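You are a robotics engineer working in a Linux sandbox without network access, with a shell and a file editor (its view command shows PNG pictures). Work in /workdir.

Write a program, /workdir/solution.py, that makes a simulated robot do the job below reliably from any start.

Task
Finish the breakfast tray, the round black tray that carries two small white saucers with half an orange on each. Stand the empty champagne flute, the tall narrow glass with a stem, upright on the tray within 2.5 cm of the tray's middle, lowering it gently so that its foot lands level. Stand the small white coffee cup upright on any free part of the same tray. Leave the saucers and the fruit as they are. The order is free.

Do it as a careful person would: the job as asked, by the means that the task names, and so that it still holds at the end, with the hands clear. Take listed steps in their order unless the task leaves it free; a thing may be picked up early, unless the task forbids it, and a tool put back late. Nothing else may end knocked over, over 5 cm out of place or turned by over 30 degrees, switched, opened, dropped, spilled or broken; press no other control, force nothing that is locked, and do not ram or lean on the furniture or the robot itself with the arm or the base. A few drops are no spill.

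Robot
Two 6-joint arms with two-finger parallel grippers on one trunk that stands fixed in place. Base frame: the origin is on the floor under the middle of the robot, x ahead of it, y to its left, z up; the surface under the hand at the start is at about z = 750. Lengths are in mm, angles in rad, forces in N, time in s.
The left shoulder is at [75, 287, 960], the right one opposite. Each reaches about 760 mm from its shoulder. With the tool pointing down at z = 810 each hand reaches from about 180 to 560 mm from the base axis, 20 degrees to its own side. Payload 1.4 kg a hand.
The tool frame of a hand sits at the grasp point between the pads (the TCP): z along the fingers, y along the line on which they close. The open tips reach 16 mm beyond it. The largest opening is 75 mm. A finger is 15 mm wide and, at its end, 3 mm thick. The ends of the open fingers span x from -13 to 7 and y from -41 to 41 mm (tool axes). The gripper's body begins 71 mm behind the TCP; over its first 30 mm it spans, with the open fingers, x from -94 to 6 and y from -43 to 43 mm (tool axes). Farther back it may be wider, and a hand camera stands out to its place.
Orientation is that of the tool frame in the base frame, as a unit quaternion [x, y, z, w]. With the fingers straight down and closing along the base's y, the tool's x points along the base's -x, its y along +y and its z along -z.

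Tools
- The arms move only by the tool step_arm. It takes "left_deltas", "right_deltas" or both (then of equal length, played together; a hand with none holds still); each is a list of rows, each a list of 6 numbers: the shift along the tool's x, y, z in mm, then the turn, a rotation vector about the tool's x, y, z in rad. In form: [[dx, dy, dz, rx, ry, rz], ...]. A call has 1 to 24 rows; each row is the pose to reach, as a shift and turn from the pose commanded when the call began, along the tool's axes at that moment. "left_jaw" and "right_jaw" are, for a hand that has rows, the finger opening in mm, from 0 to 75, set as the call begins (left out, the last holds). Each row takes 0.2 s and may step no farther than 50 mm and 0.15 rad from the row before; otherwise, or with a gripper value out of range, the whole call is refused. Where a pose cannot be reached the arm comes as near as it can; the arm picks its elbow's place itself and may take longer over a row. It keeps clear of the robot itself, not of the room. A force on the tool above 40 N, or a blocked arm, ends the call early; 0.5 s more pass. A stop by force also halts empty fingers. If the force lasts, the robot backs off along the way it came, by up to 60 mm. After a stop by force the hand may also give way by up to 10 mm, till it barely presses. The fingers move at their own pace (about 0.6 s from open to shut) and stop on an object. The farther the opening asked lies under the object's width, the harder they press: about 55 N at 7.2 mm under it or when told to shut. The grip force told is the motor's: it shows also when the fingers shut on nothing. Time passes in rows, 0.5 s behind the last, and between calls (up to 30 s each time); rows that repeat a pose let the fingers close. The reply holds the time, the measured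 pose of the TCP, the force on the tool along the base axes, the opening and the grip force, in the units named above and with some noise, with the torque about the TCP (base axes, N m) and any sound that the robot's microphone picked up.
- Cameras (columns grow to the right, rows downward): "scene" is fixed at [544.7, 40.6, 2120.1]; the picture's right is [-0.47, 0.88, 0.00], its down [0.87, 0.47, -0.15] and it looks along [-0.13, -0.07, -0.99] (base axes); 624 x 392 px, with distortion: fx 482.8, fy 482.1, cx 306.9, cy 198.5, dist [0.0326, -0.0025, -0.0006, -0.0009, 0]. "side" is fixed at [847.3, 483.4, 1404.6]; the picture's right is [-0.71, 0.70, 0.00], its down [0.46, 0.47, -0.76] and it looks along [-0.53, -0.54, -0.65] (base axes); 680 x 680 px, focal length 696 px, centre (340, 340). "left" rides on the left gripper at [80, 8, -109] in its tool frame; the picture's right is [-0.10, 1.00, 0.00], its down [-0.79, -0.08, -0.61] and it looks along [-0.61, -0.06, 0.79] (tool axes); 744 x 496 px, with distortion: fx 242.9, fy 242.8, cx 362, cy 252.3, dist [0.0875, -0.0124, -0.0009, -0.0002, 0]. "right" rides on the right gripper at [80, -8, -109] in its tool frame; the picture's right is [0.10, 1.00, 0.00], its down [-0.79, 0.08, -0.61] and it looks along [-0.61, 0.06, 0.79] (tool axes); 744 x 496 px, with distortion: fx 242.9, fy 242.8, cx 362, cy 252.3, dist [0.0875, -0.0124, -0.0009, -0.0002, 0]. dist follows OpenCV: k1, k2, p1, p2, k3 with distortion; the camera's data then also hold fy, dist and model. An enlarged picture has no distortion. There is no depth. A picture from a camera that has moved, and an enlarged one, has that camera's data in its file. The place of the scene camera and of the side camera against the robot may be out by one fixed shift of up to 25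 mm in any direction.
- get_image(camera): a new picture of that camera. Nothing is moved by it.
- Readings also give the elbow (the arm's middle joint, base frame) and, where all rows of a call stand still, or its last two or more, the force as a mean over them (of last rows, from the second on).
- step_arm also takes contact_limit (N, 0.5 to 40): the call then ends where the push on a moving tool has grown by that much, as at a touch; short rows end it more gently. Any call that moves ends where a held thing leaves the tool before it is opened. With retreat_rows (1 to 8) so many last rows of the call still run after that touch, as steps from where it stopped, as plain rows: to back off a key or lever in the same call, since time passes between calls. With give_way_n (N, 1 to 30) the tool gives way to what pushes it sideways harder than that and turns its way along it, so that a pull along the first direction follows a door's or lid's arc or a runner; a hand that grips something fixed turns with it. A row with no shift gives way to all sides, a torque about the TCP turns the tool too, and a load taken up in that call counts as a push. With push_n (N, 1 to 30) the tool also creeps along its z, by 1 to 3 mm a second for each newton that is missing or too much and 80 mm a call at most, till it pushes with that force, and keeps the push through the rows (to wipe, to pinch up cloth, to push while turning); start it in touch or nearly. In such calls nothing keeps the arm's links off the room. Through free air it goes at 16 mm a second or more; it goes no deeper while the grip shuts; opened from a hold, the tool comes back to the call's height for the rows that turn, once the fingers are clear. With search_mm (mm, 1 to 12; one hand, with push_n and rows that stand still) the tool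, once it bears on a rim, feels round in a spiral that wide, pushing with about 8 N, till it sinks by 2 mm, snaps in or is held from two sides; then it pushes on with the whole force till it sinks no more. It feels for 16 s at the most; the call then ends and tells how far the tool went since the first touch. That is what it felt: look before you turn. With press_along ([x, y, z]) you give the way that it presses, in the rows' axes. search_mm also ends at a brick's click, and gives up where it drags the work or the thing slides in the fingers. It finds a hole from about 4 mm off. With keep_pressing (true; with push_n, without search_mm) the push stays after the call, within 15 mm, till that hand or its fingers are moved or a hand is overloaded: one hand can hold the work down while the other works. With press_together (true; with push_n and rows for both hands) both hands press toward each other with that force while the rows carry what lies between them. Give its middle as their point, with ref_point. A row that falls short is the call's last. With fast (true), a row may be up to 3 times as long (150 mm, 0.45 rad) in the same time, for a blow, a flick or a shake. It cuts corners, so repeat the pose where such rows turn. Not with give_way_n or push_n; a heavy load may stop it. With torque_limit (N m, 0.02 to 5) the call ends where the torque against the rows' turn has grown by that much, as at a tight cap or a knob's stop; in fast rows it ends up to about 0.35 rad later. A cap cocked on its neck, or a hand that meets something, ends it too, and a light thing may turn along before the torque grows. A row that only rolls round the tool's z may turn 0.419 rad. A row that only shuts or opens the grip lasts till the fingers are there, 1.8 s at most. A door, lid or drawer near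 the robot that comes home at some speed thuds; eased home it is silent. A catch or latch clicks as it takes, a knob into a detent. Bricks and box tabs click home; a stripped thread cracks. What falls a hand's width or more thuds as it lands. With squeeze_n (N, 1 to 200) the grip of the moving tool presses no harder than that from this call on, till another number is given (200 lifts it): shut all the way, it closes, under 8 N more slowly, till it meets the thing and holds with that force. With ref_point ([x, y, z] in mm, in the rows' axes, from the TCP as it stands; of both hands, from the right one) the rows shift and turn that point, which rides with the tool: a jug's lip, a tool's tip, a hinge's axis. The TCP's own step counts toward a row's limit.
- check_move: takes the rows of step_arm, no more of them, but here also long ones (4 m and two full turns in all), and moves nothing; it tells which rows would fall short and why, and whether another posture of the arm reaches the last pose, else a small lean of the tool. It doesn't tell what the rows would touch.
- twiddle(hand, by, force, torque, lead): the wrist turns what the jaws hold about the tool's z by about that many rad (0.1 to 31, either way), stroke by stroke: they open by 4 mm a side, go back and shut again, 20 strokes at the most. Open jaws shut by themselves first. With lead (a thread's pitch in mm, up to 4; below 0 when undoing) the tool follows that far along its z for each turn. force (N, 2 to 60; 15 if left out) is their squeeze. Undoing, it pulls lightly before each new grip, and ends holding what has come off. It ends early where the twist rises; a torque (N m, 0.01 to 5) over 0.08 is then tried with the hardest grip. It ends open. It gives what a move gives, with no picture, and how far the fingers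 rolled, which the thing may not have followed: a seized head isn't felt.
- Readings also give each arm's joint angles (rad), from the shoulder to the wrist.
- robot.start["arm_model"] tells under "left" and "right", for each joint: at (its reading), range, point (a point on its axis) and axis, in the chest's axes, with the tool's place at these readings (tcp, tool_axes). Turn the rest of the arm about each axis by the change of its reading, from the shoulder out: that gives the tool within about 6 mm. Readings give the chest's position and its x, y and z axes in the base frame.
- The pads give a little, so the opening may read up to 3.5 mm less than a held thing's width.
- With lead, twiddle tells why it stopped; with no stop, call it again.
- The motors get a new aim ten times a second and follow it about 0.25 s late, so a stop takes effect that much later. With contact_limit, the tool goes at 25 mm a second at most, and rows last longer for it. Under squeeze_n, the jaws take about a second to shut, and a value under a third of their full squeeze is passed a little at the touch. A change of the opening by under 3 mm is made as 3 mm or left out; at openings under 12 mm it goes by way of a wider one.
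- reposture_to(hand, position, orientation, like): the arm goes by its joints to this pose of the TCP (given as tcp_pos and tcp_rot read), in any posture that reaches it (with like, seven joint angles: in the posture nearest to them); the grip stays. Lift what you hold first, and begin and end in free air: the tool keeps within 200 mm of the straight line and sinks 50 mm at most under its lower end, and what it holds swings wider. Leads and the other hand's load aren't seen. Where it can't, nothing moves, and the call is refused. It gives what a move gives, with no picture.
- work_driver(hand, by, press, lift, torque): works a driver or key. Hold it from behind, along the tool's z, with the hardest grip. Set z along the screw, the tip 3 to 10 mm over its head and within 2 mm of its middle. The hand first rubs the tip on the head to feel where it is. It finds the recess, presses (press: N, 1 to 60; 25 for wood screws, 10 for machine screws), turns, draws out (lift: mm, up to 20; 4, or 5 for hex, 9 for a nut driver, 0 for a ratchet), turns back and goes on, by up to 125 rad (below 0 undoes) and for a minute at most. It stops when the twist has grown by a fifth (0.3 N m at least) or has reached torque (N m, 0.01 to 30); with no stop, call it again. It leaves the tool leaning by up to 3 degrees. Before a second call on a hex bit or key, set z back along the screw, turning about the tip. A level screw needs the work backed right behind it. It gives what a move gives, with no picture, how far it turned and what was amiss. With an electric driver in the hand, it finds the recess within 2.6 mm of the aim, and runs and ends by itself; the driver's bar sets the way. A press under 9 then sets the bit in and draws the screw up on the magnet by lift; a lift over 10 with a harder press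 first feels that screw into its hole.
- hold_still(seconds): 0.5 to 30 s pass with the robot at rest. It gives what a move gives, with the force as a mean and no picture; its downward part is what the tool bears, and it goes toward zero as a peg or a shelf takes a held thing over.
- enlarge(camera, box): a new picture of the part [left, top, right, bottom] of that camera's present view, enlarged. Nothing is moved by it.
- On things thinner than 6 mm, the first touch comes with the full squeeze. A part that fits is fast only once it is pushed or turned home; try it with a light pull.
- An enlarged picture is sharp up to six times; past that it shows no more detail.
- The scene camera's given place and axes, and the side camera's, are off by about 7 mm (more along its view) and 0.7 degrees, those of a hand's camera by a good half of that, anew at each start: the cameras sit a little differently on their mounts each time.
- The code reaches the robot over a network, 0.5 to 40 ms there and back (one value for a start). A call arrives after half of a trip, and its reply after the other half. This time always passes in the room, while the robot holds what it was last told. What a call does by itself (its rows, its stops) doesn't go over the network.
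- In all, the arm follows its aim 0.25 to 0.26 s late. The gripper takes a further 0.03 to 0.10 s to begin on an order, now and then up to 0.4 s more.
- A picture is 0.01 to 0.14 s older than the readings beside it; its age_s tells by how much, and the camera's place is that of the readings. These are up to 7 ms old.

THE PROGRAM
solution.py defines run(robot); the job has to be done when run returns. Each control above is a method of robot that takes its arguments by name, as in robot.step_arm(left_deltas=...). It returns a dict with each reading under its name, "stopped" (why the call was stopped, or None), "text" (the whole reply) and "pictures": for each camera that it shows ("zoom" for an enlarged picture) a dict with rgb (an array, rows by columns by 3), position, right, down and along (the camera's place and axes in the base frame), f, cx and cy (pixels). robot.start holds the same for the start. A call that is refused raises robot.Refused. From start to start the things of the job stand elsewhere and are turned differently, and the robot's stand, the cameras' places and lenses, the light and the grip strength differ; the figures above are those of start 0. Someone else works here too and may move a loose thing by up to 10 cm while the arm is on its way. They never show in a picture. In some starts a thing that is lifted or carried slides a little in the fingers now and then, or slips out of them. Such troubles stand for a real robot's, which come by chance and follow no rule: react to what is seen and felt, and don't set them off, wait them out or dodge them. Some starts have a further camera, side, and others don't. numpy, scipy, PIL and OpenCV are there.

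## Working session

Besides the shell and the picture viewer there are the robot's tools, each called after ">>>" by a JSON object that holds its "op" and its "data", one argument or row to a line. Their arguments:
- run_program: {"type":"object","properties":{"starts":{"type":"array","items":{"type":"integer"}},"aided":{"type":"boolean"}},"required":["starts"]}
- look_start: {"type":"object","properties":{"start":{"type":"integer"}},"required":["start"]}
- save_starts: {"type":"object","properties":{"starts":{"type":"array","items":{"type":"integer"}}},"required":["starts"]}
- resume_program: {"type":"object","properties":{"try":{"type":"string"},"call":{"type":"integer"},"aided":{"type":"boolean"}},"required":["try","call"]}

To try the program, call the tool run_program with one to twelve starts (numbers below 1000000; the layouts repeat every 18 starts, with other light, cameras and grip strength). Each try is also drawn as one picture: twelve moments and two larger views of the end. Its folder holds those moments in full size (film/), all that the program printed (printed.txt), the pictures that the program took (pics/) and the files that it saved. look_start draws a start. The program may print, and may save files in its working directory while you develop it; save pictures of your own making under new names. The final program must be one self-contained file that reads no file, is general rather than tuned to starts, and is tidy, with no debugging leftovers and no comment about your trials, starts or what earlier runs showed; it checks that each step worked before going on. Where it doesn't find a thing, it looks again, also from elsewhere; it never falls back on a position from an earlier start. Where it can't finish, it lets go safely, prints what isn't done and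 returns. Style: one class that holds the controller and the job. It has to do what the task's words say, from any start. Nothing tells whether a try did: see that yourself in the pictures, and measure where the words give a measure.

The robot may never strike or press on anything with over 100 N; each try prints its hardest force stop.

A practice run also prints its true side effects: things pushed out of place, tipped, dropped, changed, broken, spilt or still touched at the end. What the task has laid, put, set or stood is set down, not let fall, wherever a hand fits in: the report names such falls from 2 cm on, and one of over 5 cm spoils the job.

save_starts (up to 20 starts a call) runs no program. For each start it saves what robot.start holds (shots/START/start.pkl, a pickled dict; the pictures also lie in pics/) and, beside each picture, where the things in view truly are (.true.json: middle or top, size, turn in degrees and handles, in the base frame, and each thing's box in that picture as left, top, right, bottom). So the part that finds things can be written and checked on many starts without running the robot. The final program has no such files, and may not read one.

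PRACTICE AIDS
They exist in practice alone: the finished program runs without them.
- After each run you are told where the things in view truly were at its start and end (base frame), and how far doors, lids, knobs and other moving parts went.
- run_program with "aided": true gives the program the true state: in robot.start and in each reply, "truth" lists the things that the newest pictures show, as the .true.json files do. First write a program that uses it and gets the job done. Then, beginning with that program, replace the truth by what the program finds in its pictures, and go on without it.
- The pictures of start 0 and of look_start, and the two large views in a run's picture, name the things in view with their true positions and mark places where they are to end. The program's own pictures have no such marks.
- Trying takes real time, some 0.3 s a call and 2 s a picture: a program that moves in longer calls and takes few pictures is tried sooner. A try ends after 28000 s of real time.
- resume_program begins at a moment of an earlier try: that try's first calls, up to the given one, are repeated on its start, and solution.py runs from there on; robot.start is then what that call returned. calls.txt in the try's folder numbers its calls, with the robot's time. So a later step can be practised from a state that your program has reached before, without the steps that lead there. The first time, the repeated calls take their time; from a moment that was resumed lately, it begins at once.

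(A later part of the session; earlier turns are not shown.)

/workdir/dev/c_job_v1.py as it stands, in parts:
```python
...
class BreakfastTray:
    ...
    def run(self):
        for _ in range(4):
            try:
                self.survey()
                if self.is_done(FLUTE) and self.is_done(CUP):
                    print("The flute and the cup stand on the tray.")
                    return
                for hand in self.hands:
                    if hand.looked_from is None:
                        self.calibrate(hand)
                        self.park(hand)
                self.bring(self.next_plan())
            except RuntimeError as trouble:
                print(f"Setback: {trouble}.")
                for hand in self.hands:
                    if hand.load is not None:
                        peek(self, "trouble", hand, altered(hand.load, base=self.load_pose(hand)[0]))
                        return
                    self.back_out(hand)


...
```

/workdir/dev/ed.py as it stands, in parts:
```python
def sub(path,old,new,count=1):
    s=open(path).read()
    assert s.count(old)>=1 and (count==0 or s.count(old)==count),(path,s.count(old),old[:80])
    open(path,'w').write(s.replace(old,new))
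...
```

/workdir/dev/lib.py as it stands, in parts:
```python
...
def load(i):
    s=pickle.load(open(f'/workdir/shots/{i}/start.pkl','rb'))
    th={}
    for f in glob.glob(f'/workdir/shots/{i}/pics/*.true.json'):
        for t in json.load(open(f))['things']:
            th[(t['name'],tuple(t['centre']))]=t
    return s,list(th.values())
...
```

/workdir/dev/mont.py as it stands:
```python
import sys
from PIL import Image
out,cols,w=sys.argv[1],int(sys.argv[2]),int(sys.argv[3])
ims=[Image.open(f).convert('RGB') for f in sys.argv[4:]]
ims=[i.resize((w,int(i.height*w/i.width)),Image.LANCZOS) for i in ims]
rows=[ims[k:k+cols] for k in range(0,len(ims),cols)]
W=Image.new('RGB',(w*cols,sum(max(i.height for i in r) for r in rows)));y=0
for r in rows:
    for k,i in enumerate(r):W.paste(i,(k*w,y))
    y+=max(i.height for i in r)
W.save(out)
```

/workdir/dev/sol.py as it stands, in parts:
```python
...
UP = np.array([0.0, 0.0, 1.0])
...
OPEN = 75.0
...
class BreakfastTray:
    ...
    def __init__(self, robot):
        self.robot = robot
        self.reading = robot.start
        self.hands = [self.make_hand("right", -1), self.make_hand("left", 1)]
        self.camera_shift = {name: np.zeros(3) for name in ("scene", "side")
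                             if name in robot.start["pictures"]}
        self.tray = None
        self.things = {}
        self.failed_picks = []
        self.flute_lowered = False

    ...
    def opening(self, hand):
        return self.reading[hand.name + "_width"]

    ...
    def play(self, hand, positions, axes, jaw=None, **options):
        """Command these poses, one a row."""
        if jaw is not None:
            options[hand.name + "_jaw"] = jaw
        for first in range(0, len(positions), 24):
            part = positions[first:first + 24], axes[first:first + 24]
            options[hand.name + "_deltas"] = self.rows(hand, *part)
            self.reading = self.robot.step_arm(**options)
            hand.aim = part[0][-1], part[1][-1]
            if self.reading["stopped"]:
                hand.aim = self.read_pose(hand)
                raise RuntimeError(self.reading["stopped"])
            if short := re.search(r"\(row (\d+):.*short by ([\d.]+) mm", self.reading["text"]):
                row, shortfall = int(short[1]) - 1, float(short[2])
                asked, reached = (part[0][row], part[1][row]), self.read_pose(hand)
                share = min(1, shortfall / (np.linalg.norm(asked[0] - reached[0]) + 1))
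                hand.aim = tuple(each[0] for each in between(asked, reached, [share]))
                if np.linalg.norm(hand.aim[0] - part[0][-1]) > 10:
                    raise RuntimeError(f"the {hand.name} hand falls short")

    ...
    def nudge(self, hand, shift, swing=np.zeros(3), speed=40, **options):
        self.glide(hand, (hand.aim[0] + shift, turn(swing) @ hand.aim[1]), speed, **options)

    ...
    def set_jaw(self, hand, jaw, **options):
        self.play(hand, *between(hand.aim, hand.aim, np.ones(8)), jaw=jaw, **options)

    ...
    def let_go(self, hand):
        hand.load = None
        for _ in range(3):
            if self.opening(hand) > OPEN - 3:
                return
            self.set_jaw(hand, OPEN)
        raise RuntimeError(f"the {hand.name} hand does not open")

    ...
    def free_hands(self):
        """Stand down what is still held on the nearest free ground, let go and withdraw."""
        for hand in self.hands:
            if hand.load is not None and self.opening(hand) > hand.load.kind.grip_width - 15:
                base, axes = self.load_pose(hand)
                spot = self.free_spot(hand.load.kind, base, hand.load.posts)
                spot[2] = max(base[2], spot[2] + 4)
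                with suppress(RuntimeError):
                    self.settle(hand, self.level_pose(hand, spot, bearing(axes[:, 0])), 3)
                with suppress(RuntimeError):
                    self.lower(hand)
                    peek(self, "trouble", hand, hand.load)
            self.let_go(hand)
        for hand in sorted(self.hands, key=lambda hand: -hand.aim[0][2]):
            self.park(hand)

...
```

```bash
cd /workdir/dev; python3 mont.py /tmp/m.png 2 744 ../runs/028_start911/pics/{064,134,136,138}_right.png; cut -c1-220 ../runs/028_start911/calls.txt | sed -n '130,150p'; sed -n 1,110p a_vision.py
```

```text
130 127.1 s step_arm
131 128.2 s step_arm
132 129.3 s step_arm
133 130.5 s step_arm
134 131.6 s step_arm
135 132.7 s step_arm
136 133.8 s step_arm
137 140.7 s step_arm
138 143.2 s step_arm
139 145.4 s step_arm
140 147.6 s step_arm
141 149.9 s step_arm
142 152.0 s step_arm
143 154.3 s step_arm
144 156.4 s step_arm
145 158.7 s step_arm
146 160.8 s step_arm
147 162.9 s step_arm
148 165.1 s step_arm
149 167.3 s step_arm
150 169.4 s step_arm
"""Finish the breakfast tray: stand the champagne flute in its middle and the coffee cup beside it.

All the things are round, so they are found by fitting circles of known size to the pictures.
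The fixed camera surveys the table. A hand's readings are some degrees off, so each hand learns
its true pose from how its own camera sees the tray. One hand carries; the other watches the
carried thing, so that it can be levelled before it is set down.

Lengths are in mm and angles in rad. A pose is a position and a matrix whose columns are the axes.
"""
import re
from contextlib import suppress
from itertools import islice, product
from types import SimpleNamespace

import cv2
import numpy as np
from scipy.spatial.transform import Rotation

DEG = np.pi / 180
UP = np.array([0.0, 0.0, 1.0])

TABLE_Z = 750.0
TRAVEL_Z = 1020.0  # a hand at this height passes over everything on the table
WORK_MIDDLE, WORK_RADIUS = np.array([480.0, 0.0, TABLE_Z]), 480.0
ROUNDS, CLEARING_ROUNDS = 18, 3  # the last rounds only let go and withdraw
OPEN = 75.0
HAND_CAMERA = np.array([80.0, 0.0, -109.0])  # in the tool frame
BODY_MARGINS = (13, 3)  # room between a hand and the robot's body: wanted, and needed

TRAY = SimpleNamespace(radius=175.0, bottom_radius=166.0, rim=22.5, floor=4.0)
SAUCER = SimpleNamespace(radius=57.7, rim=13.7, fruit_radius=36.0, fruit_top=40.0)

# rings: radius, height and width of the bright bands by which a thing is seen.
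# slide_limit: how far it may slide down in the fingers before it needs a new grip.
FLUTE = SimpleNamespace(
    name="champagne flute", radius=31.0, height=205.0,
    rings=((29.35, 1.5, 2.3), (23.8, 203.7, 2.3)), likeness=0.28,
    grip_height=148.0, grip_width=50.0, squeeze=25.0, slide_limit=22.0,
    pitches=np.array([25, 30, 20, 15]) * DEG)
CUP = SimpleNamespace(
    name="coffee cup", radius=33.0, height=58.0,
    rings=((31.8, 58.0, 3.0),), likeness=0.52,
    grip_height=40.0, grip_width=65.0, squeeze=30.0, slide_limit=12.0,
    pitches=np.array([55, 62, 48, 69, 76, 42, 83]) * DEG)
# A cup that leans on its handle or lies on its tapered side. Its base is the ground under the grip.
TIPPED_CUP = SimpleNamespace(
    name=CUP.name, radius=40.0, height=72.0, leans=(39 * DEG, 70 * DEG),
    grip_height=41.0, grip_width=CUP.grip_width, squeeze=CUP.squeeze,
    pitches=np.arange(42, 134, 7) * DEG)
CUP_PROFILE = ((20.0, 0.0), (32.5, 27.0), (33.0, 58.0))  # radius, height
HANDLE = SimpleNamespace(reach=57.5, top=51.0)

# Outline of the open finger on the tool's +y side, as its own camera sees it (tool frame).
FINGER_INNER = np.array([[-3.8, 37.5, 15.0], [-22.3, 37.5, -7.7], [-39.3, 37.5, -34.0]])
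FINGER_OUTER = np.array([[6.0, 39.8, 14.0], [6.0, 44.5, -12.0], [6.0, 57.9, -44.0]])

# What parts a hand's true pose from its reading: six joint offsets, a shift of the tool, the
# fixed camera's shift against the robot, and a shift and turn that change along the way.
ERROR_SPREAD = np.r_[np.array([0.8, 0.8, 0.8, 2.5, 2.5, 2.5]) * DEG, 5, 5, 5, 20, 20, 5,
                     2.5, 2.5, 2.5, np.full(3, 0.5 * DEG)]

# How far each joint trails its command: by a load and by friction, both per mm of the joint's
# level distance from the tool, and by friction regardless of it.
JOINT_SAG = np.array([0, 1.03, 1.35, 6.3, 0, 0]) * DEG / 1000
JOINT_DRAG = np.array([0, 1.55, 1.25, 0.9, 0, 0]) * DEG / 1000
JOINT_PLAY = np.array([0.17, 0, 0, 0.3, 0.26, 0.28]) * DEG


# ---------------------------------------------------------------- geometry

def turn(vector):
    """Rotation matrix (or matrices) of a rotation vector."""
    return Rotation.from_rotvec(vector).as_matrix()


def turn_vector(matrix):
    return Rotation.from_matrix(matrix).as_rotvec()


def heading(yaw):
    """Level unit vector(s) at this yaw."""
    return np.stack([np.cos(yaw), np.sin(yaw), np.zeros_like(yaw)], -1)


def bearing(vector):
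    return np.arctan2(vector[..., 1], vector[..., 0])


def level_distance(a, b):
    return np.linalg.norm((a - b)[..., :2], axis=-1)


def circle(count):
    return heading(np.arange(count) * 2 * np.pi / count)


def disc_grid(centre, radius, step):
    """Points of a level grid within radius of centre."""
    ticks = np.arange(-(radius // step), radius // step + 1) * step
    x, y = np.meshgrid(ticks, ticks)
    inside = np.hypot(x, y) <= radius
    return centre + np.stack([x[inside], y[inside], 0 * x[inside]], -1)


# ---------------------------------------------------------------- pictures

def make_view(picture):
    """A picture with its camera, and the channels in which edges are looked for."""
    red, green, blue = cv2.split(cv2.GaussianBlur(np.float32(picture["rgb"]), (0, 0), 0.7))
    light, cool = np.log(0.4 * green + 0.6 * blue + 25) / 0.3, (blue - red) / 25
```

View /tmp/m.png

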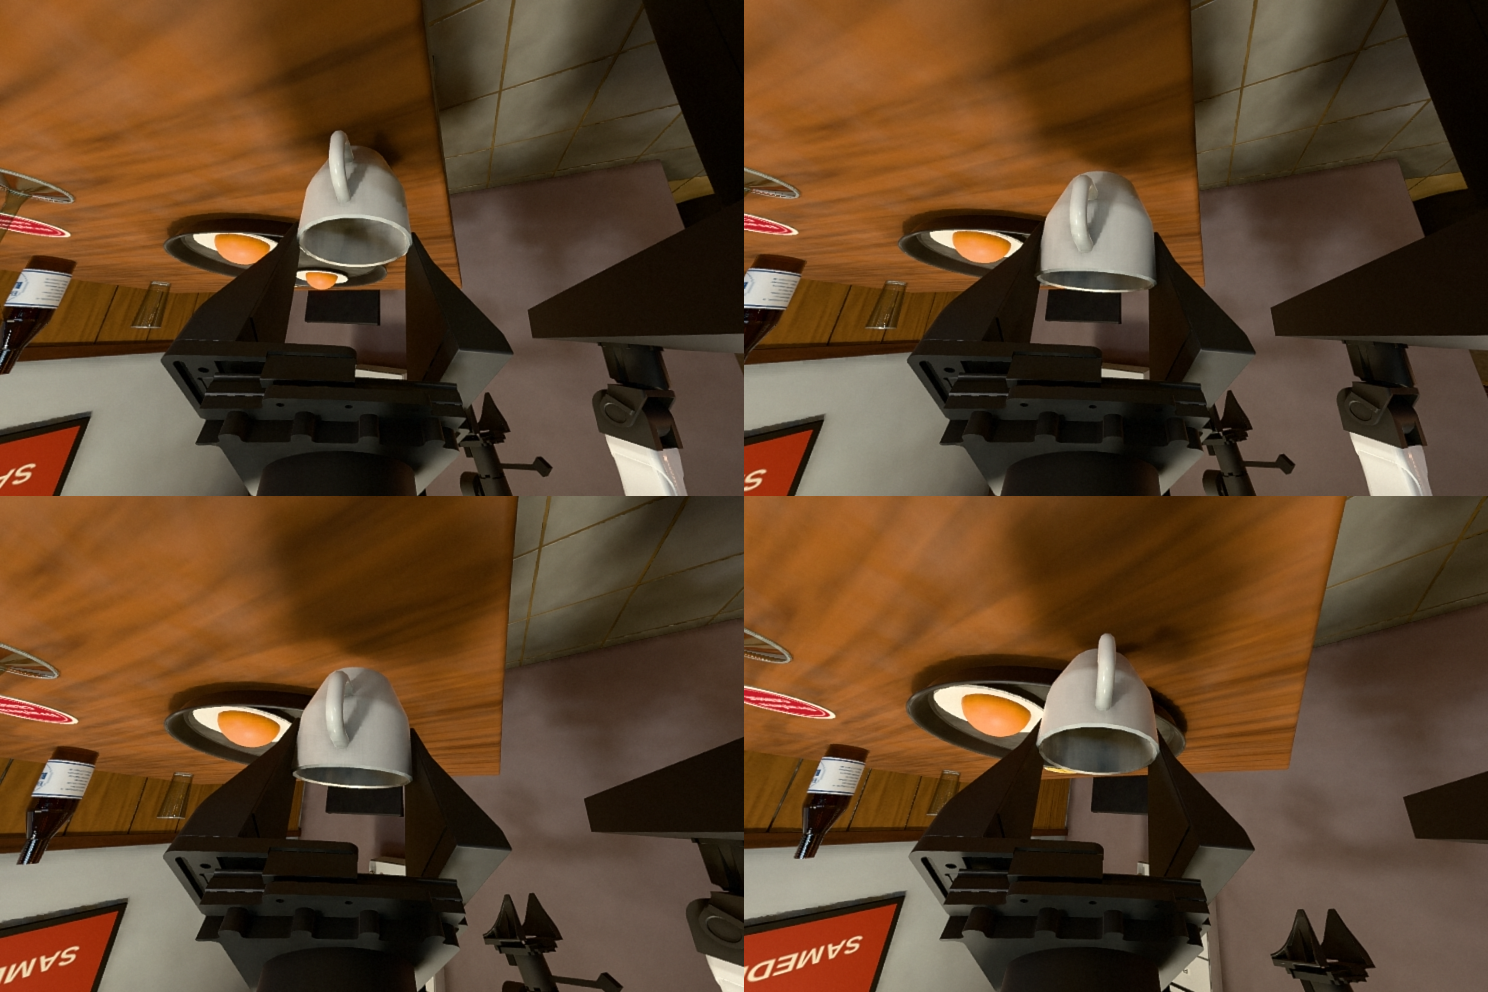

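```bash
cd /workdir; cp solution.py dev/final_v3.py; cat > solution.py <<'E'
def run(robot):
    r = robot.start
    print({k: r[k] for k in ("time_s", "right_tcp_pos", "right_width", "right_finger_force", "right_wrist_force", "stopped")})
    print(r["text"][:900])
    robot.get_image(camera="right")
E
```

```text
(no output)
```

>>> {"op": "resume_program", "data": {
  "try": "028_start911",
  "call": 122
}}

```text
start 911: the program ran to its end; ended at 117 s after 1 calls; force stops 0; side effects: none; picture: runs/030_start911/film.png
truly, at the start (base frame, mm): champagne flute middle [683.0, -214.0, 852.0], turned -126.0 degrees; round tray middle [580.0, 50.0, 762.0], turned 180.0 degrees; coffee cup middle [349.0, -181.0, 779.0], turned -103.0 degrees; orange half middle [580.0, 155.0, 774.0], turned 180.0 degrees; saucer middle [580.0, 155.0, 756.0], turned 180.0 degrees; orange half middle [580.0, -55.0, 774.0], turned 180.0 degrees; saucer middle [580.0, -55.0, 756.0], turned 180.0 degrees
truly, at the end (base frame, mm): champagne flute middle [683.0, -214.0, 852.0], turned -126.0 degrees; round tray middle [580.0, 50.0, 762.0], turned 180.0 degrees; coffee cup middle [413.0, -85.0, 779.0], turned -121.0 degrees; orange half middle [580.0, -55.0, 774.0], turned 180.0 degrees; saucer middle [580.0, -55.0, 756.0], turned 180.0 degrees; orange half middle [580.0, 155.0, 774.0], turned 180.0 degrees; saucer middle [580.0, 155.0, 756.0], turned 180.0 degrees
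{'time_s': 116.6, 'right_tcp_pos': [414.9, -86.1, 838.4], 'right_width': 28.4, 'right_finger_force': 0.1, 'right_wrist_force': [0.3, -0.8, -0.9], 'stopped': 'stopped in row 1 (right hand): the held thing left the tool; the commanded pose is now the measured one'}
time_s: 116.6
left_tcp_pos: [290.6, 511.8, 1018.1]
left_tcp_rot: [-0.348, 0.923, 0.047, 0.158]
left_wrist_force: [-1.0, -1.8, -1.2]
left_ft_torque: [0.01, 0.0, -0.04]
left_width: 75.2
left_finger_force: 0.0
left_joint angles: [-0.757, 0.03, 0.0, 1.639, 1.145, 1.536, -0.03]
left_elbow: [80.0, 318.9, 1224.1]
right_tcp_pos: [414.9, -86.1, 838.4]
right_tcp_rot: [-0.416, 0.852, 0.15, 0.279]
right_wrist_force: [0.3, -0.8, -0.9]
right_ft_torque: [0.04, -0.07, 0.05]
right_width: 28.4
right_finger_force: 0.1
right_joint angles: [0.466, 0.354, 0.0, 2.086, 0.115, 1.288, -0.356]
right_elbow: [159.9, -250.2, 1208.0]
right joints allow a turn about the tool's z of: [2.443, -1.745]
chest position: [-0.1, -0.1, 960.0]
chest axes: [[1.0, 0.0, 0.0], [0.0, 1.0, 0.0], [0.0, 0.0, 1.0]]
stopped in row 1 (right hand): the held thing left the tool; the commanded pose is now the measured one
```

>>> {"op": "resume_program", "data": {
  "try": "028_start911",
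  "call": 123
}}

```text
start 911: the program ran to its end; ended at 119 s after 1 calls; force stops 0; side effects: none; picture: runs/031_start911/film.png
truly, at the start (base frame, mm): champagne flute middle [683.0, -214.0, 852.0], turned -126.0 degrees; round tray middle [580.0, 50.0, 762.0], turned 180.0 degrees; coffee cup middle [349.0, -181.0, 779.0], turned -103.0 degrees; orange half middle [580.0, 155.0, 774.0], turned 180.0 degrees; saucer middle [580.0, 155.0, 756.0], turned 180.0 degrees; orange half middle [580.0, -55.0, 774.0], turned 180.0 degrees; saucer middle [580.0, -55.0, 756.0], turned 180.0 degrees
truly, at the end (base frame, mm): champagne flute middle [683.0, -214.0, 852.0], turned -126.0 degrees; round tray middle [580.0, 50.0, 762.0], turned 180.0 degrees; coffee cup middle [413.0, -85.0, 779.0], turned -121.0 degrees; orange half middle [580.0, -55.0, 774.0], turned 180.0 degrees; saucer middle [580.0, -55.0, 756.0], turned 180.0 degrees; orange half middle [580.0, 155.0, 774.0], turned 180.0 degrees; saucer middle [580.0, 155.0, 756.0], turned 180.0 degrees; beer mat middle [855.0, -170.0, 751.0], turned -35.0 degrees
{'time_s': 119.3, 'right_tcp_pos': [417.2, -85.3, 817.5], 'right_width': 0.0, 'right_finger_force': 41.8, 'right_wrist_force': [0.5, -0.3, 2.0], 'stopped': None}
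time_s: 119.3
left_tcp_pos: [290.6, 511.8, 1018.1]
left_tcp_rot: [-0.348, 0.923, 0.047, 0.158]
left_wrist_force: [-0.4, -1.0, -0.7]
left_ft_torque: [-0.01, -0.01, -0.06]
left_width: 75.2
left_finger_force: 0.0
left_joint angles: [-0.757, 0.03, 0.0, 1.639, 1.145, 1.538, -0.028]
left_elbow: [80.0, 318.9, 1224.1]
right_tcp_pos: [417.2, -85.3, 817.5]
right_tcp_rot: [-0.416, 0.851, 0.15, 0.285]
right_wrist_force: [0.5, -0.3, 2.0]
right_ft_torque: [-0.02, 0.03, 0.02]
right_width: 0.0
right_finger_force: 41.8
right_joint angles: [0.466, 0.408, 0.0, 2.119, 0.016, 1.288, -0.356]
right_elbow: [170.9, -244.2, 1202.0]
right joints allow a turn about the tool's z of: [2.443, -1.745]
chest position: [-0.1, -0.1, 960.0]
chest axes: [[1.0, 0.0, 0.0], [0.0, 1.0, 0.0], [0.0, 0.0, 1.0]]
```

>>> {"op": "resume_program", "data": {
  "try": "028_start911",
  "call": 136
}}

```text
start 911: the program ran to its end; ended at 134 s after 1 calls; force stops 0; side effects: cup is still touched; picture: runs/032_start911/film.png
truly, at the start (base frame, mm): champagne flute middle [683.0, -214.0, 852.0], turned -126.0 degrees; round tray middle [580.0, 50.0, 762.0], turned 180.0 degrees; coffee cup middle [349.0, -181.0, 779.0], turned -103.0 degrees; orange half middle [580.0, 155.0, 774.0], turned 180.0 degrees; saucer middle [580.0, 155.0, 756.0], turned 180.0 degrees; orange half middle [580.0, -55.0, 774.0], turned 180.0 degrees; saucer middle [580.0, -55.0, 756.0], turned 180.0 degrees
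truly, at the end (base frame, mm): champagne flute middle [683.0, -214.0, 852.0], turned -126.0 degrees; round tray middle [580.0, 50.0, 762.0], turned 180.0 degrees; coffee cup middle [412.0, -88.0, 780.0], turned -121.0 degrees; orange half middle [580.0, -55.0, 774.0], turned 180.0 degrees; saucer middle [580.0, -55.0, 756.0], turned 180.0 degrees; orange half middle [580.0, 155.0, 774.0], turned 180.0 degrees; saucer middle [580.0, 155.0, 756.0], turned 180.0 degrees; beer mat middle [855.0, -170.0, 751.0], turned -35.0 degrees
{'time_s': 133.8, 'right_tcp_pos': [419.9, -84.3, 787.2], 'right_width': 0.0, 'right_finger_force': 41.8, 'right_wrist_force': [0.1, -0.3, 2.3], 'stopped': None}
time_s: 133.8
left_tcp_pos: [290.6, 511.8, 1018.1]
left_tcp_rot: [-0.348, 0.923, 0.047, 0.158]
left_wrist_force: [-0.4, -1.0, -0.7]
left_ft_torque: [-0.01, -0.01, -0.06]
left_width: 75.2
left_finger_force: 0.0
left_joint angles: [-0.757, 0.03, 0.0, 1.639, 1.145, 1.538, -0.028]
left_elbow: [80.0, 318.9, 1224.1]
right_tcp_pos: [419.9, -84.3, 787.2]
right_tcp_rot: [-0.416, 0.849, 0.15, 0.289]
right_wrist_force: [0.1, -0.3, 2.3]
right_ft_torque: [-0.04, 0.02, 0.0]
right_width: 0.0
right_finger_force: 41.8
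right_joint angles: [0.464, 0.497, 0.0, 2.145, -0.108, 1.288, -0.356]
right_elbow: [189.9, -235.2, 1192.0]
right joints allow a turn about the tool's z of: [2.443, -1.745]
chest position: [-0.1, -0.1, 960.0]
chest axes: [[1.0, 0.0, 0.0], [0.0, 1.0, 0.0], [0.0, 0.0, 1.0]]
```

```bash
cd /workdir/dev; cat ed.py build.sh; cat > /tmp/e.py <<'E'
from ed import *
sub(C, '''        """Command these poses, one a row."""
        if jaw is not None:
''', '''        """Command these poses, one a row. A hand that has lost its load has to let go first."""
        if hand.load is not None and self.opening(hand) < hand.load.kind.grip_width - 15:
            raise RuntimeError(f"the {hand.load.kind.name} has slipped out of the fingers")
        if jaw is not None:
''')
sub(C, '''        hand.load = None
        for _ in range(3):
            if self.opening(hand) > OPEN - 3:
                return
            self.set_jaw(hand, OPEN)
''', '''        """Open the hand. If something is in the fingers' way, they ease off and try higher up."""
        hand.load = None
        for attempt in range(6):
            if self.opening(hand) > OPEN - 3:
                return
            if attempt > 1:
                self.set_jaw(hand, max(self.opening(hand) - 3, 0))
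                self.nudge(hand, 30 * UP)
            self.set_jaw(hand, OPEN)
''')
sub(C, '''            if hand.load is not None and self.opening(hand) > hand.load.kind.grip_width - 15:
                base, axes''', '''            if hand.load is not None:
                base, axes''')
E
python3 - < /tmp/e.py; ./build.sh final; tail -5 ../solution.py
```

```text
def sub(path,old,new,count=1):
    s=open(path).read()
    assert s.count(old)>=1 and (count==0 or s.count(old)==count),(path,s.count(old),old[:80])
    open(path,'w').write(s.replace(old,new))
def cut(path,first,nxt,new):
    s=open(path).read();a=s.index(first);b=s.index(nxt,a+1) if nxt else len(s)
    open(path,'w').write(s[:a]+new+s[b:])
A,B,C,D='a_vision.py','b_arm.py','c_job.py','d_debug.py'
#!/bin/bash
cd /workdir/dev
cat a_vision.py b_arm.py c_job.py d_debug.py > sol.py
if [ "$1" = final ]; then cat a_vision.py b_arm.py c_job.py | grep -vE '^\s*(note|peek)\(' > ../solution.py; else cp sol.py ../solution.py; fi
python3 -m py_compile ../solution.py
                  else f"Not done: the {kind.name} does not stand in its place on the tray.")


def run(robot):
    BreakfastTray(robot).run()
```

>>> {"op": "resume_program", "data": {
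  "try": "028_start911",
  "call": 136
}}

```text
start 911: the program crashed; ended at 232 s after 81 calls; force stops 0; side effects: none; picture: runs/033_start911/film.png
truly, at the start (base frame, mm): champagne flute middle [683.0, -214.0, 852.0], turned -126.0 degrees; round tray middle [580.0, 50.0, 762.0], turned 180.0 degrees; coffee cup middle [349.0, -181.0, 779.0], turned -103.0 degrees; orange half middle [580.0, 155.0, 774.0], turned 180.0 degrees; saucer middle [580.0, 155.0, 756.0], turned 180.0 degrees; orange half middle [580.0, -55.0, 774.0], turned 180.0 degrees; saucer middle [580.0, -55.0, 756.0], turned 180.0 degrees
truly, at the end (base frame, mm): champagne flute middle [683.0, -214.0, 852.0], turned -126.0 degrees; round tray middle [580.0, 50.0, 762.0], turned 180.0 degrees; coffee cup middle [416.0, -88.0, 779.0], turned -112.0 degrees; orange half middle [580.0, -55.0, 774.0], turned 180.0 degrees; saucer middle [580.0, -55.0, 756.0], turned 180.0 degrees; orange half middle [580.0, 155.0, 774.0], turned 180.0 degrees; saucer middle [580.0, 155.0, 756.0], turned 180.0 degrees
Traceback (most recent call last):
  File "solution.py", line 1421, in run
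    BreakfastTray(robot).run()
    ~~~~~~~~~~~~~~~~~~~~~~~~^^
  File "solution.py", line 1412, in run
    idle_rounds = 0 if self.do_next() else idle_rounds + 1
                       ~~~~~~~~~~~~^^
  File "solution.py", line 1398, in do_next
    self.bring(plan)
    ~~~~~~~~~~^^^^^^
  File "solution.py", line 1361, in bring
    self.pick_up(plan)
    ~~~~~~~~~~~~^^^^^^
  File "solution.py", line 1178, in pick_up
    self.check_unmoved(kind)
    ~~~~~~~~~~~~~~~~~~^^^^^^
  File "solution.py", line 974, in check_unmoved
    wide = self.fixed_view("scene")
  File "solution.py", line 827, in fixed_view
    return altered(view, eye=view.eye + self.camera_shift[camera])
                                        ~~~~~~~~~~~~~~~~~^^^^^^^^
KeyError: 'scene'
```

```bash
cd /workdir/dev; cat > /tmp/e.py <<'E'
from ed import *
sub(C, '''        self.camera_shift = {name: np.zeros(3) for name in ("scene", "side")
                             if name in robot.start["pictures"]}
''', '''        self.camera_shift = {"scene": np.zeros(3)}
        if "side" in robot.start["pictures"]:
            self.camera_shift["side"] = np.zeros(3)
''')
E
python3 - < /tmp/e.py; ./build.sh final; awk 'length>100' ../solution.py; grep -nE 'note\(|peek\(|keep\(' ../solution.py
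```

```text
(no output)
```

>>> {"op": "resume_program", "data": {
  "try": "028_start911",
  "call": 136
}}

```text
start 911: the program ran to its end; ended at 336 s after 200 calls; force stops 0; side effects: none; picture: runs/034_start911/film.png
truly, at the start (base frame, mm): champagne flute middle [683.0, -214.0, 852.0], turned -126.0 degrees; round tray middle [580.0, 50.0, 762.0], turned 180.0 degrees; coffee cup middle [349.0, -181.0, 779.0], turned -103.0 degrees; orange half middle [580.0, 155.0, 774.0], turned 180.0 degrees; saucer middle [580.0, 155.0, 756.0], turned 180.0 degrees; orange half middle [580.0, -55.0, 774.0], turned 180.0 degrees; saucer middle [580.0, -55.0, 756.0], turned 180.0 degrees
truly, at the end (base frame, mm): champagne flute middle [586.0, 51.0, 856.0], turned -105.0 degrees; round tray middle [580.0, 50.0, 762.0], turned 180.0 degrees; coffee cup middle [476.0, 45.0, 783.0], turned -125.0 degrees
Done: the champagne flute stands in its place on the tray.
Done: the coffee cup stands in its place on the tray.
```

>>> {"op": "run_program", "data": {
  "starts": [911]
}}

```text
start 911: the program ran to its end; ended at 159 s after 158 calls; force stops 0; side effects: none; picture: runs/035_start911/film.png
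truly, at the start (base frame, mm): champagne flute middle [683.0, -214.0, 852.0], turned -126.0 degrees; round tray middle [580.0, 50.0, 762.0], turned 180.0 degrees; coffee cup middle [349.0, -181.0, 779.0], turned -103.0 degrees; orange half middle [580.0, 155.0, 774.0], turned 180.0 degrees; saucer middle [580.0, 155.0, 756.0], turned 180.0 degrees; orange half middle [580.0, -55.0, 774.0], turned 180.0 degrees; saucer middle [580.0, -55.0, 756.0], turned 180.0 degrees
truly, at the end (base frame, mm): champagne flute middle [589.0, 51.0, 856.0], turned -101.0 degrees; round tray middle [580.0, 50.0, 762.0], turned 180.0 degrees; coffee cup middle [473.0, 47.0, 783.0], turned -138.0 degrees
Done: the champagne flute stands in its place on the tray.
Done: the coffee cup stands in its place on the tray.
```

>>> {"op": "run_program", "data": {
  "starts": [1000,1001,1002,1003,1004,1005,1006,1007,1008,1009,1010,1011]
}}

```text
start 1000: the program ran to its end; ended at 159 s after 155 calls; force stops 0; side effects: none; picture: runs/036_start1000/film.png
truly, at the start (base frame, mm): champagne flute middle [593.0, -133.0, 852.0], turned -48.0 degrees; round tray middle [530.0, 100.0, 762.0], turned 180.0 degrees; coffee cup middle [378.0, -202.0, 779.0], turned 47.0 degrees; orange half middle [530.0, -5.0, 774.0], turned 180.0 degrees; saucer middle [530.0, -5.0, 756.0], turned 180.0 degrees; orange half middle [530.0, 205.0, 774.0], turned 180.0 degrees; saucer middle [530.0, 205.0, 756.0], turned 180.0 degrees
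truly, at the end (base frame, mm): champagne flute middle [535.0, 104.0, 856.0], turned -24.0 degrees; round tray middle [530.0, 100.0, 762.0], turned 180.0 degrees; coffee cup middle [438.0, 112.0, 783.0], turned 48.0 degrees
Done: the champagne flute stands in its place on the tray.
Done: the coffee cup stands in its place on the tray.

start 1001: the program ran to its end; ended at 368 s after 347 calls; force stops 0; side effects: none; picture: runs/036_start1001/film.png
truly, at the start (base frame, mm): champagne flute middle [683.0, -214.0, 852.0], turned -126.0 degrees; round tray middle [580.0, 50.0, 762.0], turned 180.0 degrees; coffee cup middle [349.0, -181.0, 779.0], turned -103.0 degrees; orange half middle [580.0, 155.0, 774.0], turned 180.0 degrees; saucer middle [580.0, 155.0, 756.0], turned 180.0 degrees; orange half middle [580.0, -55.0, 774.0], turned 180.0 degrees; saucer middle [580.0, -55.0, 756.0], turned 180.0 degrees
truly, at the end (base frame, mm): champagne flute middle [589.0, 53.0, 856.0], turned -111.0 degrees; round tray middle [580.0, 50.0, 762.0], turned 180.0 degrees; coffee cup middle [481.0, 5.0, 783.0], turned -131.0 degrees
Setback: the coffee cup has slid in the fingers.
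Setback: the champagne flute has slid in the fingers.
Setback: the champagne flute has slid in the fingers.
Setback: the champagne flute has slid in the fingers.
Setback: the champagne flute has slid in the fingers.
Done: the champagne flute stands in its place on the tray.
Done: the coffee cup stands in its place on the tray.

start 1002: the program ran to its end; ended at 165 s after 216 calls; force stops 0; side effects: none; picture: runs/036_start1002/film.png
truly, at the start (base frame, mm): champagne flute middle [600.0, -123.0, 852.0], turned 178.0 degrees; round tray middle [580.0, 150.0, 762.0], turned 180.0 degrees; coffee cup middle [450.0, -140.0, 779.0], turned -164.0 degrees; orange half middle [580.0, 45.0, 774.0], turned 180.0 degrees; saucer middle [580.0, 45.0, 756.0], turned 180.0 degrees; orange half middle [580.0, 255.0, 774.0], turned 180.0 degrees
truly, at the end (base frame, mm): champagne flute middle [586.0, 152.0, 856.0], turned -168.0 degrees; round tray middle [580.0, 150.0, 762.0], turned 180.0 degrees; coffee cup middle [478.0, 149.0, 783.0], turned -127.0 degrees
Done: the champagne flute stands in its place on the tray.
Done: the coffee cup stands in its place on the tray.

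start 1003: the program ran to its end; ended at 155 s after 155 calls; force stops 0; side effects: none; picture: runs/036_start1003/film.png
truly, at the start (base frame, mm): champagne flute middle [602.0, -168.0, 852.0], turned 100.0 degrees; round tray middle [530.0, 100.0, 762.0], turned 180.0 degrees; coffee cup middle [434.0, -179.0, 779.0], turned 178.0 degrees; orange half middle [530.0, 205.0, 774.0], turned 180.0 degrees; saucer middle [530.0, 205.0, 756.0], turned 180.0 degrees; orange half middle [530.0, -5.0, 774.0], turned 180.0 degrees; saucer middle [530.0, -5.0, 756.0], turned 180.0 degrees
truly, at the end (base frame, mm): champagne flute middle [534.0, 102.0, 856.0], turned 127.0 degrees; round tray middle [530.0, 100.0, 762.0], turned 180.0 degrees; coffee cup middle [426.0, 96.0, 783.0], turned -134.0 degrees; orange half middle [530.0, 205.0, 774.0], turned 180.0 degrees
Done: the champagne flute stands in its place on the tray.
Done: the coffee cup stands in its place on the tray.

start 1004: the program ran to its end; ended at 222 s after 223 calls; force stops 0; side effects: none; picture: runs/036_start1004/film.png
truly, at the start (base frame, mm): champagne flute middle [492.0, -225.0, 852.0], turned 135.0 degrees; round tray middle [580.0, 50.0, 762.0], turned 180.0 degrees; coffee cup middle [375.0, -242.0, 779.0], turned 129.0 degrees; orange half middle [580.0, -55.0, 774.0], turned 180.0 degrees; saucer middle [580.0, -55.0, 756.0], turned 180.0 degrees; orange half middle [580.0, 155.0, 774.0], turned 180.0 degrees; saucer middle [580.0, 155.0, 756.0], turned 180.0 degrees
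truly, at the end (base frame, mm): champagne flute middle [590.0, 52.0, 856.0], turned -171.0 degrees; round tray middle [580.0, 50.0, 762.0], turned 180.0 degrees; coffee cup middle [471.0, 35.0, 783.0], turned 178.0 degrees
Setback: the champagne flute has slid in the fingers.
Done: the champagne flute stands in its place on the tray.
Done: the coffee cup stands in its place on the tray.

start 1005: the program ran to its end; ended at 187 s after 191 calls; force stops 0; side effects: none; picture: runs/036_start1005/film.png
truly, at the start (base frame, mm): champagne flute middle [497.0, -132.0, 852.0], turned 122.0 degrees; round tray middle [480.0, 100.0, 762.0], turned 180.0 degrees; coffee cup middle [302.0, -198.0, 779.0], turned -115.0 degrees; orange half middle [480.0, -5.0, 774.0], turned 180.0 degrees; saucer middle [480.0, -5.0, 756.0], turned 180.0 degrees; orange half middle [480.0, 205.0, 774.0], turned 180.0 degrees; saucer middle [480.0, 205.0, 756.0], turned 180.0 degrees
truly, at the end (base frame, mm): champagne flute middle [488.0, 105.0, 856.0], turned 144.0 degrees; round tray middle [480.0, 100.0, 762.0], turned 180.0 degrees; coffee cup middle [378.0, 97.0, 783.0], turned -121.0 degrees; orange half middle [480.0, 205.0, 774.0], turned 180.0 degrees; saucer middle [480.0, 205.0, 756.0], turned 180.0 degrees
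Setback: the coffee cup is not where it was seen.
Done: the champagne flute stands in its place on the tray.
Done: the coffee cup stands in its place on the tray.

start 1006: the program ran to its end; ended at 164 s after 193 calls; force stops 0; side effects: none; picture: runs/036_start1006/film.png
truly, at the start (base frame, mm): champagne flute middle [506.0, -260.0, 852.0], turned 154.0 degrees; round tray middle [530.0, 50.0, 762.0], turned 180.0 degrees; coffee cup middle [303.0, -232.0, 779.0], turned 23.0 degrees; orange half middle [530.0, 155.0, 774.0], turned 180.0 degrees; orange half middle [530.0, -55.0, 774.0], turned 180.0 degrees; saucer middle [530.0, 155.0, 756.0], turned 180.0 degrees; saucer middle [530.0, -55.0, 756.0], turned 180.0 degrees
truly, at the end (base frame, mm): champagne flute middle [535.0, 48.0, 856.0], turned 176.0 degrees; round tray middle [530.0, 50.0, 762.0], turned 180.0 degrees; coffee cup middle [443.0, 31.0, 783.0], turned -29.0 degrees
Done: the champagne flute stands in its place on the tray.
Done: the coffee cup stands in its place on the tray.

start 1007: the program ran to its end; ended at 369 s after 440 calls; force stops 0; side effects: none; picture: runs/036_start1007/film.png
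truly, at the start (base frame, mm): champagne flute middle [517.0, -238.0, 852.0], turned 1.0 degrees; round tray middle [480.0, 50.0, 762.0], turned 180.0 degrees; coffee cup middle [245.0, -255.0, 779.0], turned 165.0 degrees; orange half middle [480.0, -55.0, 774.0], turned 180.0 degrees; orange half middle [480.0, 155.0, 774.0], turned 180.0 degrees; saucer middle [480.0, -55.0, 756.0], turned 180.0 degrees; saucer middle [480.0, 155.0, 756.0], turned 180.0 degrees
truly, at the end (base frame, mm): champagne flute middle [489.0, 53.0, 856.0], turned 33.0 degrees; round tray middle [480.0, 50.0, 762.0], turned 180.0 degrees; coffee cup middle [376.0, 41.0, 783.0], turned 164.0 degrees
Setback: the coffee cup is not where it was seen.
Setback: the champagne flute has slid in the fingers.
Setback: the champagne flute has slid in the fingers.
Setback: stopped in row 4 (right hand): the held thing left the tool; the commanded pose is now the measured one.
Done: the champagne flute stands in its place on the tray.
Done: the coffee cup stands in its place on the tray.

start 1008: the program ran to its end; ended at 157 s after 184 calls; force stops 0; side effects: none; picture: runs/036_start1008/film.png
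truly, at the start (base frame, mm): champagne flute middle [421.0, -202.0, 852.0], turned -179.0 degrees; round tray middle [480.0, 50.0, 762.0], turned 180.0 degrees; coffee cup middle [282.0, -207.0, 779.0], turned -138.0 degrees; orange half middle [480.0, -55.0, 774.0], turned 180.0 degrees; orange half middle [480.0, 155.0, 774.0], turned 180.0 degrees; saucer middle [480.0, -55.0, 756.0], turned 180.0 degrees; saucer middle [480.0, 155.0, 756.0], turned 180.0 degrees
truly, at the end (base frame, mm): champagne flute middle [487.0, 52.0, 856.0], turned -172.0 degrees; round tray middle [480.0, 50.0, 762.0], turned 180.0 degrees; coffee cup middle [371.0, 34.0, 783.0], turned -176.0 degrees
Done: the champagne flute stands in its place on the tray.
Done: the coffee cup stands in its place on the tray.

start 1009: the program ran to its end; ended at 185 s after 179 calls; force stops 0; side effects: none; picture: runs/036_start1009/film.png
truly, at the start (base frame, mm): champagne flute middle [444.0, -128.0, 852.0], turned -136.0 degrees; round tray middle [480.0, 150.0, 762.0], turned -180.0 degrees; coffee cup middle [336.0, -140.0, 779.0], turned -95.0 degrees; orange half middle [480.0, 45.0, 774.0], turned 180.0 degrees; saucer middle [480.0, 45.0, 756.0], turned 180.0 degrees; orange half middle [480.0, 255.0, 774.0], turned 180.0 degrees; saucer middle [480.0, 255.0, 756.0], turned 180.0 degrees
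truly, at the end (base frame, mm): champagne flute middle [485.0, 152.0, 856.0], turned -134.0 degrees; round tray middle [480.0, 150.0, 762.0], turned 180.0 degrees; coffee cup middle [372.0, 147.0, 783.0], turned -141.0 degrees; orange half middle [480.0, 255.0, 774.0], turned 180.0 degrees; saucer middle [480.0, 255.0, 756.0], turned 180.0 degrees
Setback: the coffee cup is not where it was seen.
Done: the champagne flute stands in its place on the tray.
Done: the coffee cup stands in its place on the tray.

start 1010: the program ran to its end; ended at 165 s after 169 calls; force stops 0; side effects: none; picture: runs/036_start1010/film.png
truly, at the start (base frame, mm): champagne flute middle [589.0, -154.0, 852.0], turned 140.0 degrees; round tray middle [530.0, 100.0, 762.0], turned 180.0 degrees; coffee cup middle [339.0, -198.0, 779.0], turned 153.0 degrees; orange half middle [530.0, 205.0, 774.0], turned 180.0 degrees; saucer middle [530.0, 205.0, 756.0], turned 180.0 degrees; orange half middle [530.0, -5.0, 774.0], turned 180.0 degrees; saucer middle [530.0, -5.0, 756.0], turned 180.0 degrees
truly, at the end (base frame, mm): champagne flute middle [533.0, 102.0, 856.0], turned 165.0 degrees; round tray middle [530.0, 100.0, 762.0], turned 180.0 degrees; coffee cup middle [424.0, 81.0, 783.0], turned -157.0 degrees
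Done: the champagne flute stands in its place on the tray.
Done: the coffee cup stands in its place on the tray.

start 1011: the program ran to its end; ended at 277 s after 474 calls; force stops 0; side effects: none; picture: runs/036_start1011/film.png
truly, at the start (base frame, mm): champagne flute middle [449.0, -163.0, 852.0], turned -155.0 degrees; round tray middle [480.0, 100.0, 762.0], turned 180.0 degrees; coffee cup middle [255.0, -172.0, 779.0], turned -41.0 degrees; orange half middle [480.0, -5.0, 774.0], turned 180.0 degrees; saucer middle [480.0, -5.0, 756.0], turned 180.0 degrees; orange half middle [480.0, 205.0, 774.0], turned 180.0 degrees; saucer middle [480.0, 205.0, 756.0], turned 180.0 degrees
truly, at the end (base frame, mm): champagne flute middle [487.0, 100.0, 856.0], turned -135.0 degrees; round tray middle [480.0, 100.0, 762.0], turned 180.0 degrees; coffee cup middle [395.0, 124.0, 783.0], turned 24.0 degrees; orange half middle [480.0, 205.0, 774.0], turned 180.0 degrees; saucer middle [480.0, 205.0, 756.0], turned 180.0 degrees
Setback: the champagne flute has slid in the fingers.
Setback: the coffee cup has slid in the fingers.
Done: the champagne flute stands in its place on the tray.
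Done: the coffee cup stands in its place on the tray.
```

View /workdir/runs/036_start1007/film.png

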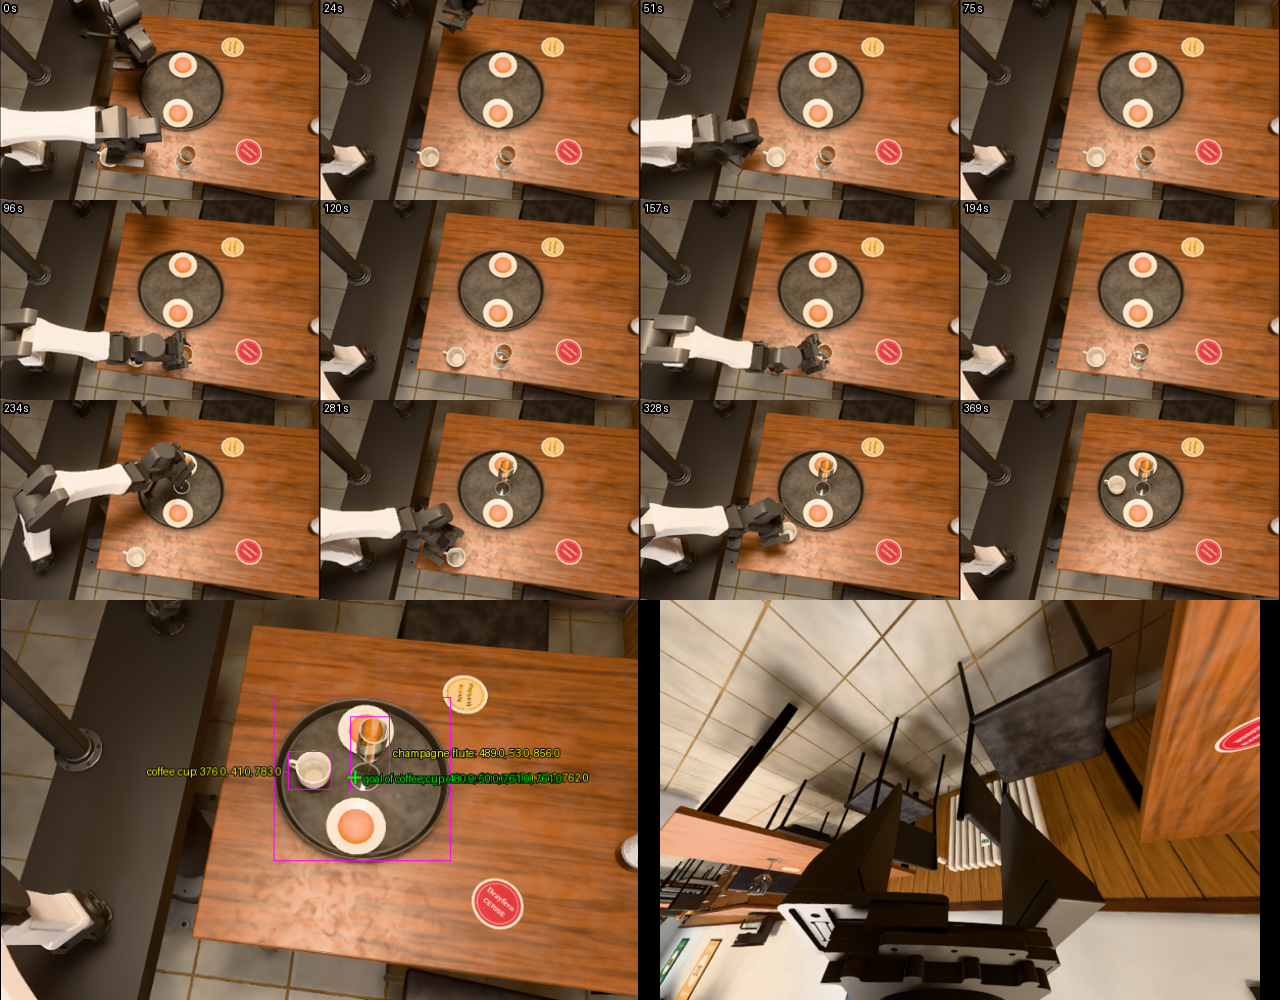

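```bash
cd /workdir/runs/036_start1007; ls pics/*.png | sed 's/pics\///' | tr '\n' ' '
```

```text
000_left.png 000_right.png 000_scene.png 000_side.png 006_scene.png 007_zoom.png 008_zoom.png 009_zoom.png 013_right.png 018_left.png 106_right.png 109_right.png 114_scene.png 115_zoom.png 116_zoom.png 117_zoom.png 150_left.png 154_right.png 158_right.png 162_right.png 163_scene.png 164_zoom.png 173_zoom.png 192_scene.png 193_zoom.png 194_zoom.png 195_zoom.png 232_left.png 237_right.png 240_right.png 244_right.png 245_scene.png 253_zoom.png 270_scene.png 271_zoom.png 272_zoom.png 273_zoom.png 309_left.png 314_right.png 317_right.png 320_right.png 321_scene.png 322_zoom.png 334_zoom.png 336_zoom.png 338_zoom.png 340_zoom.png 342_zoom.png 344_zoom.png 346_zoom.png 349_zoom.png 354_zoom.png 357_zoom.png 375_scene.png 376_zoom.png 377_zoom.png 378_zoom.png 387_right.png 391_right.png 394_right.png 395_scene.png 408_right.png 411_right.png 417_scene.png 418_zoom.png 419_zoom.png 420_zoom.png 429_right.png 432_right.png 436_right.png 437_scene.png 444_right.png 446_right.png 448_right.png 450_right.png 452_right.png 455_right.png 471_scene.png 472_zoom.png 473_zoom.png 474_zoom.png 
```

```bash
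cd /workdir/dev; python3 mont.py /tmp/m.png 2 560 ../runs/036_start1007/pics/{408_right,411_right,417_scene,420_zoom}.png
```

```text
(no output)
```

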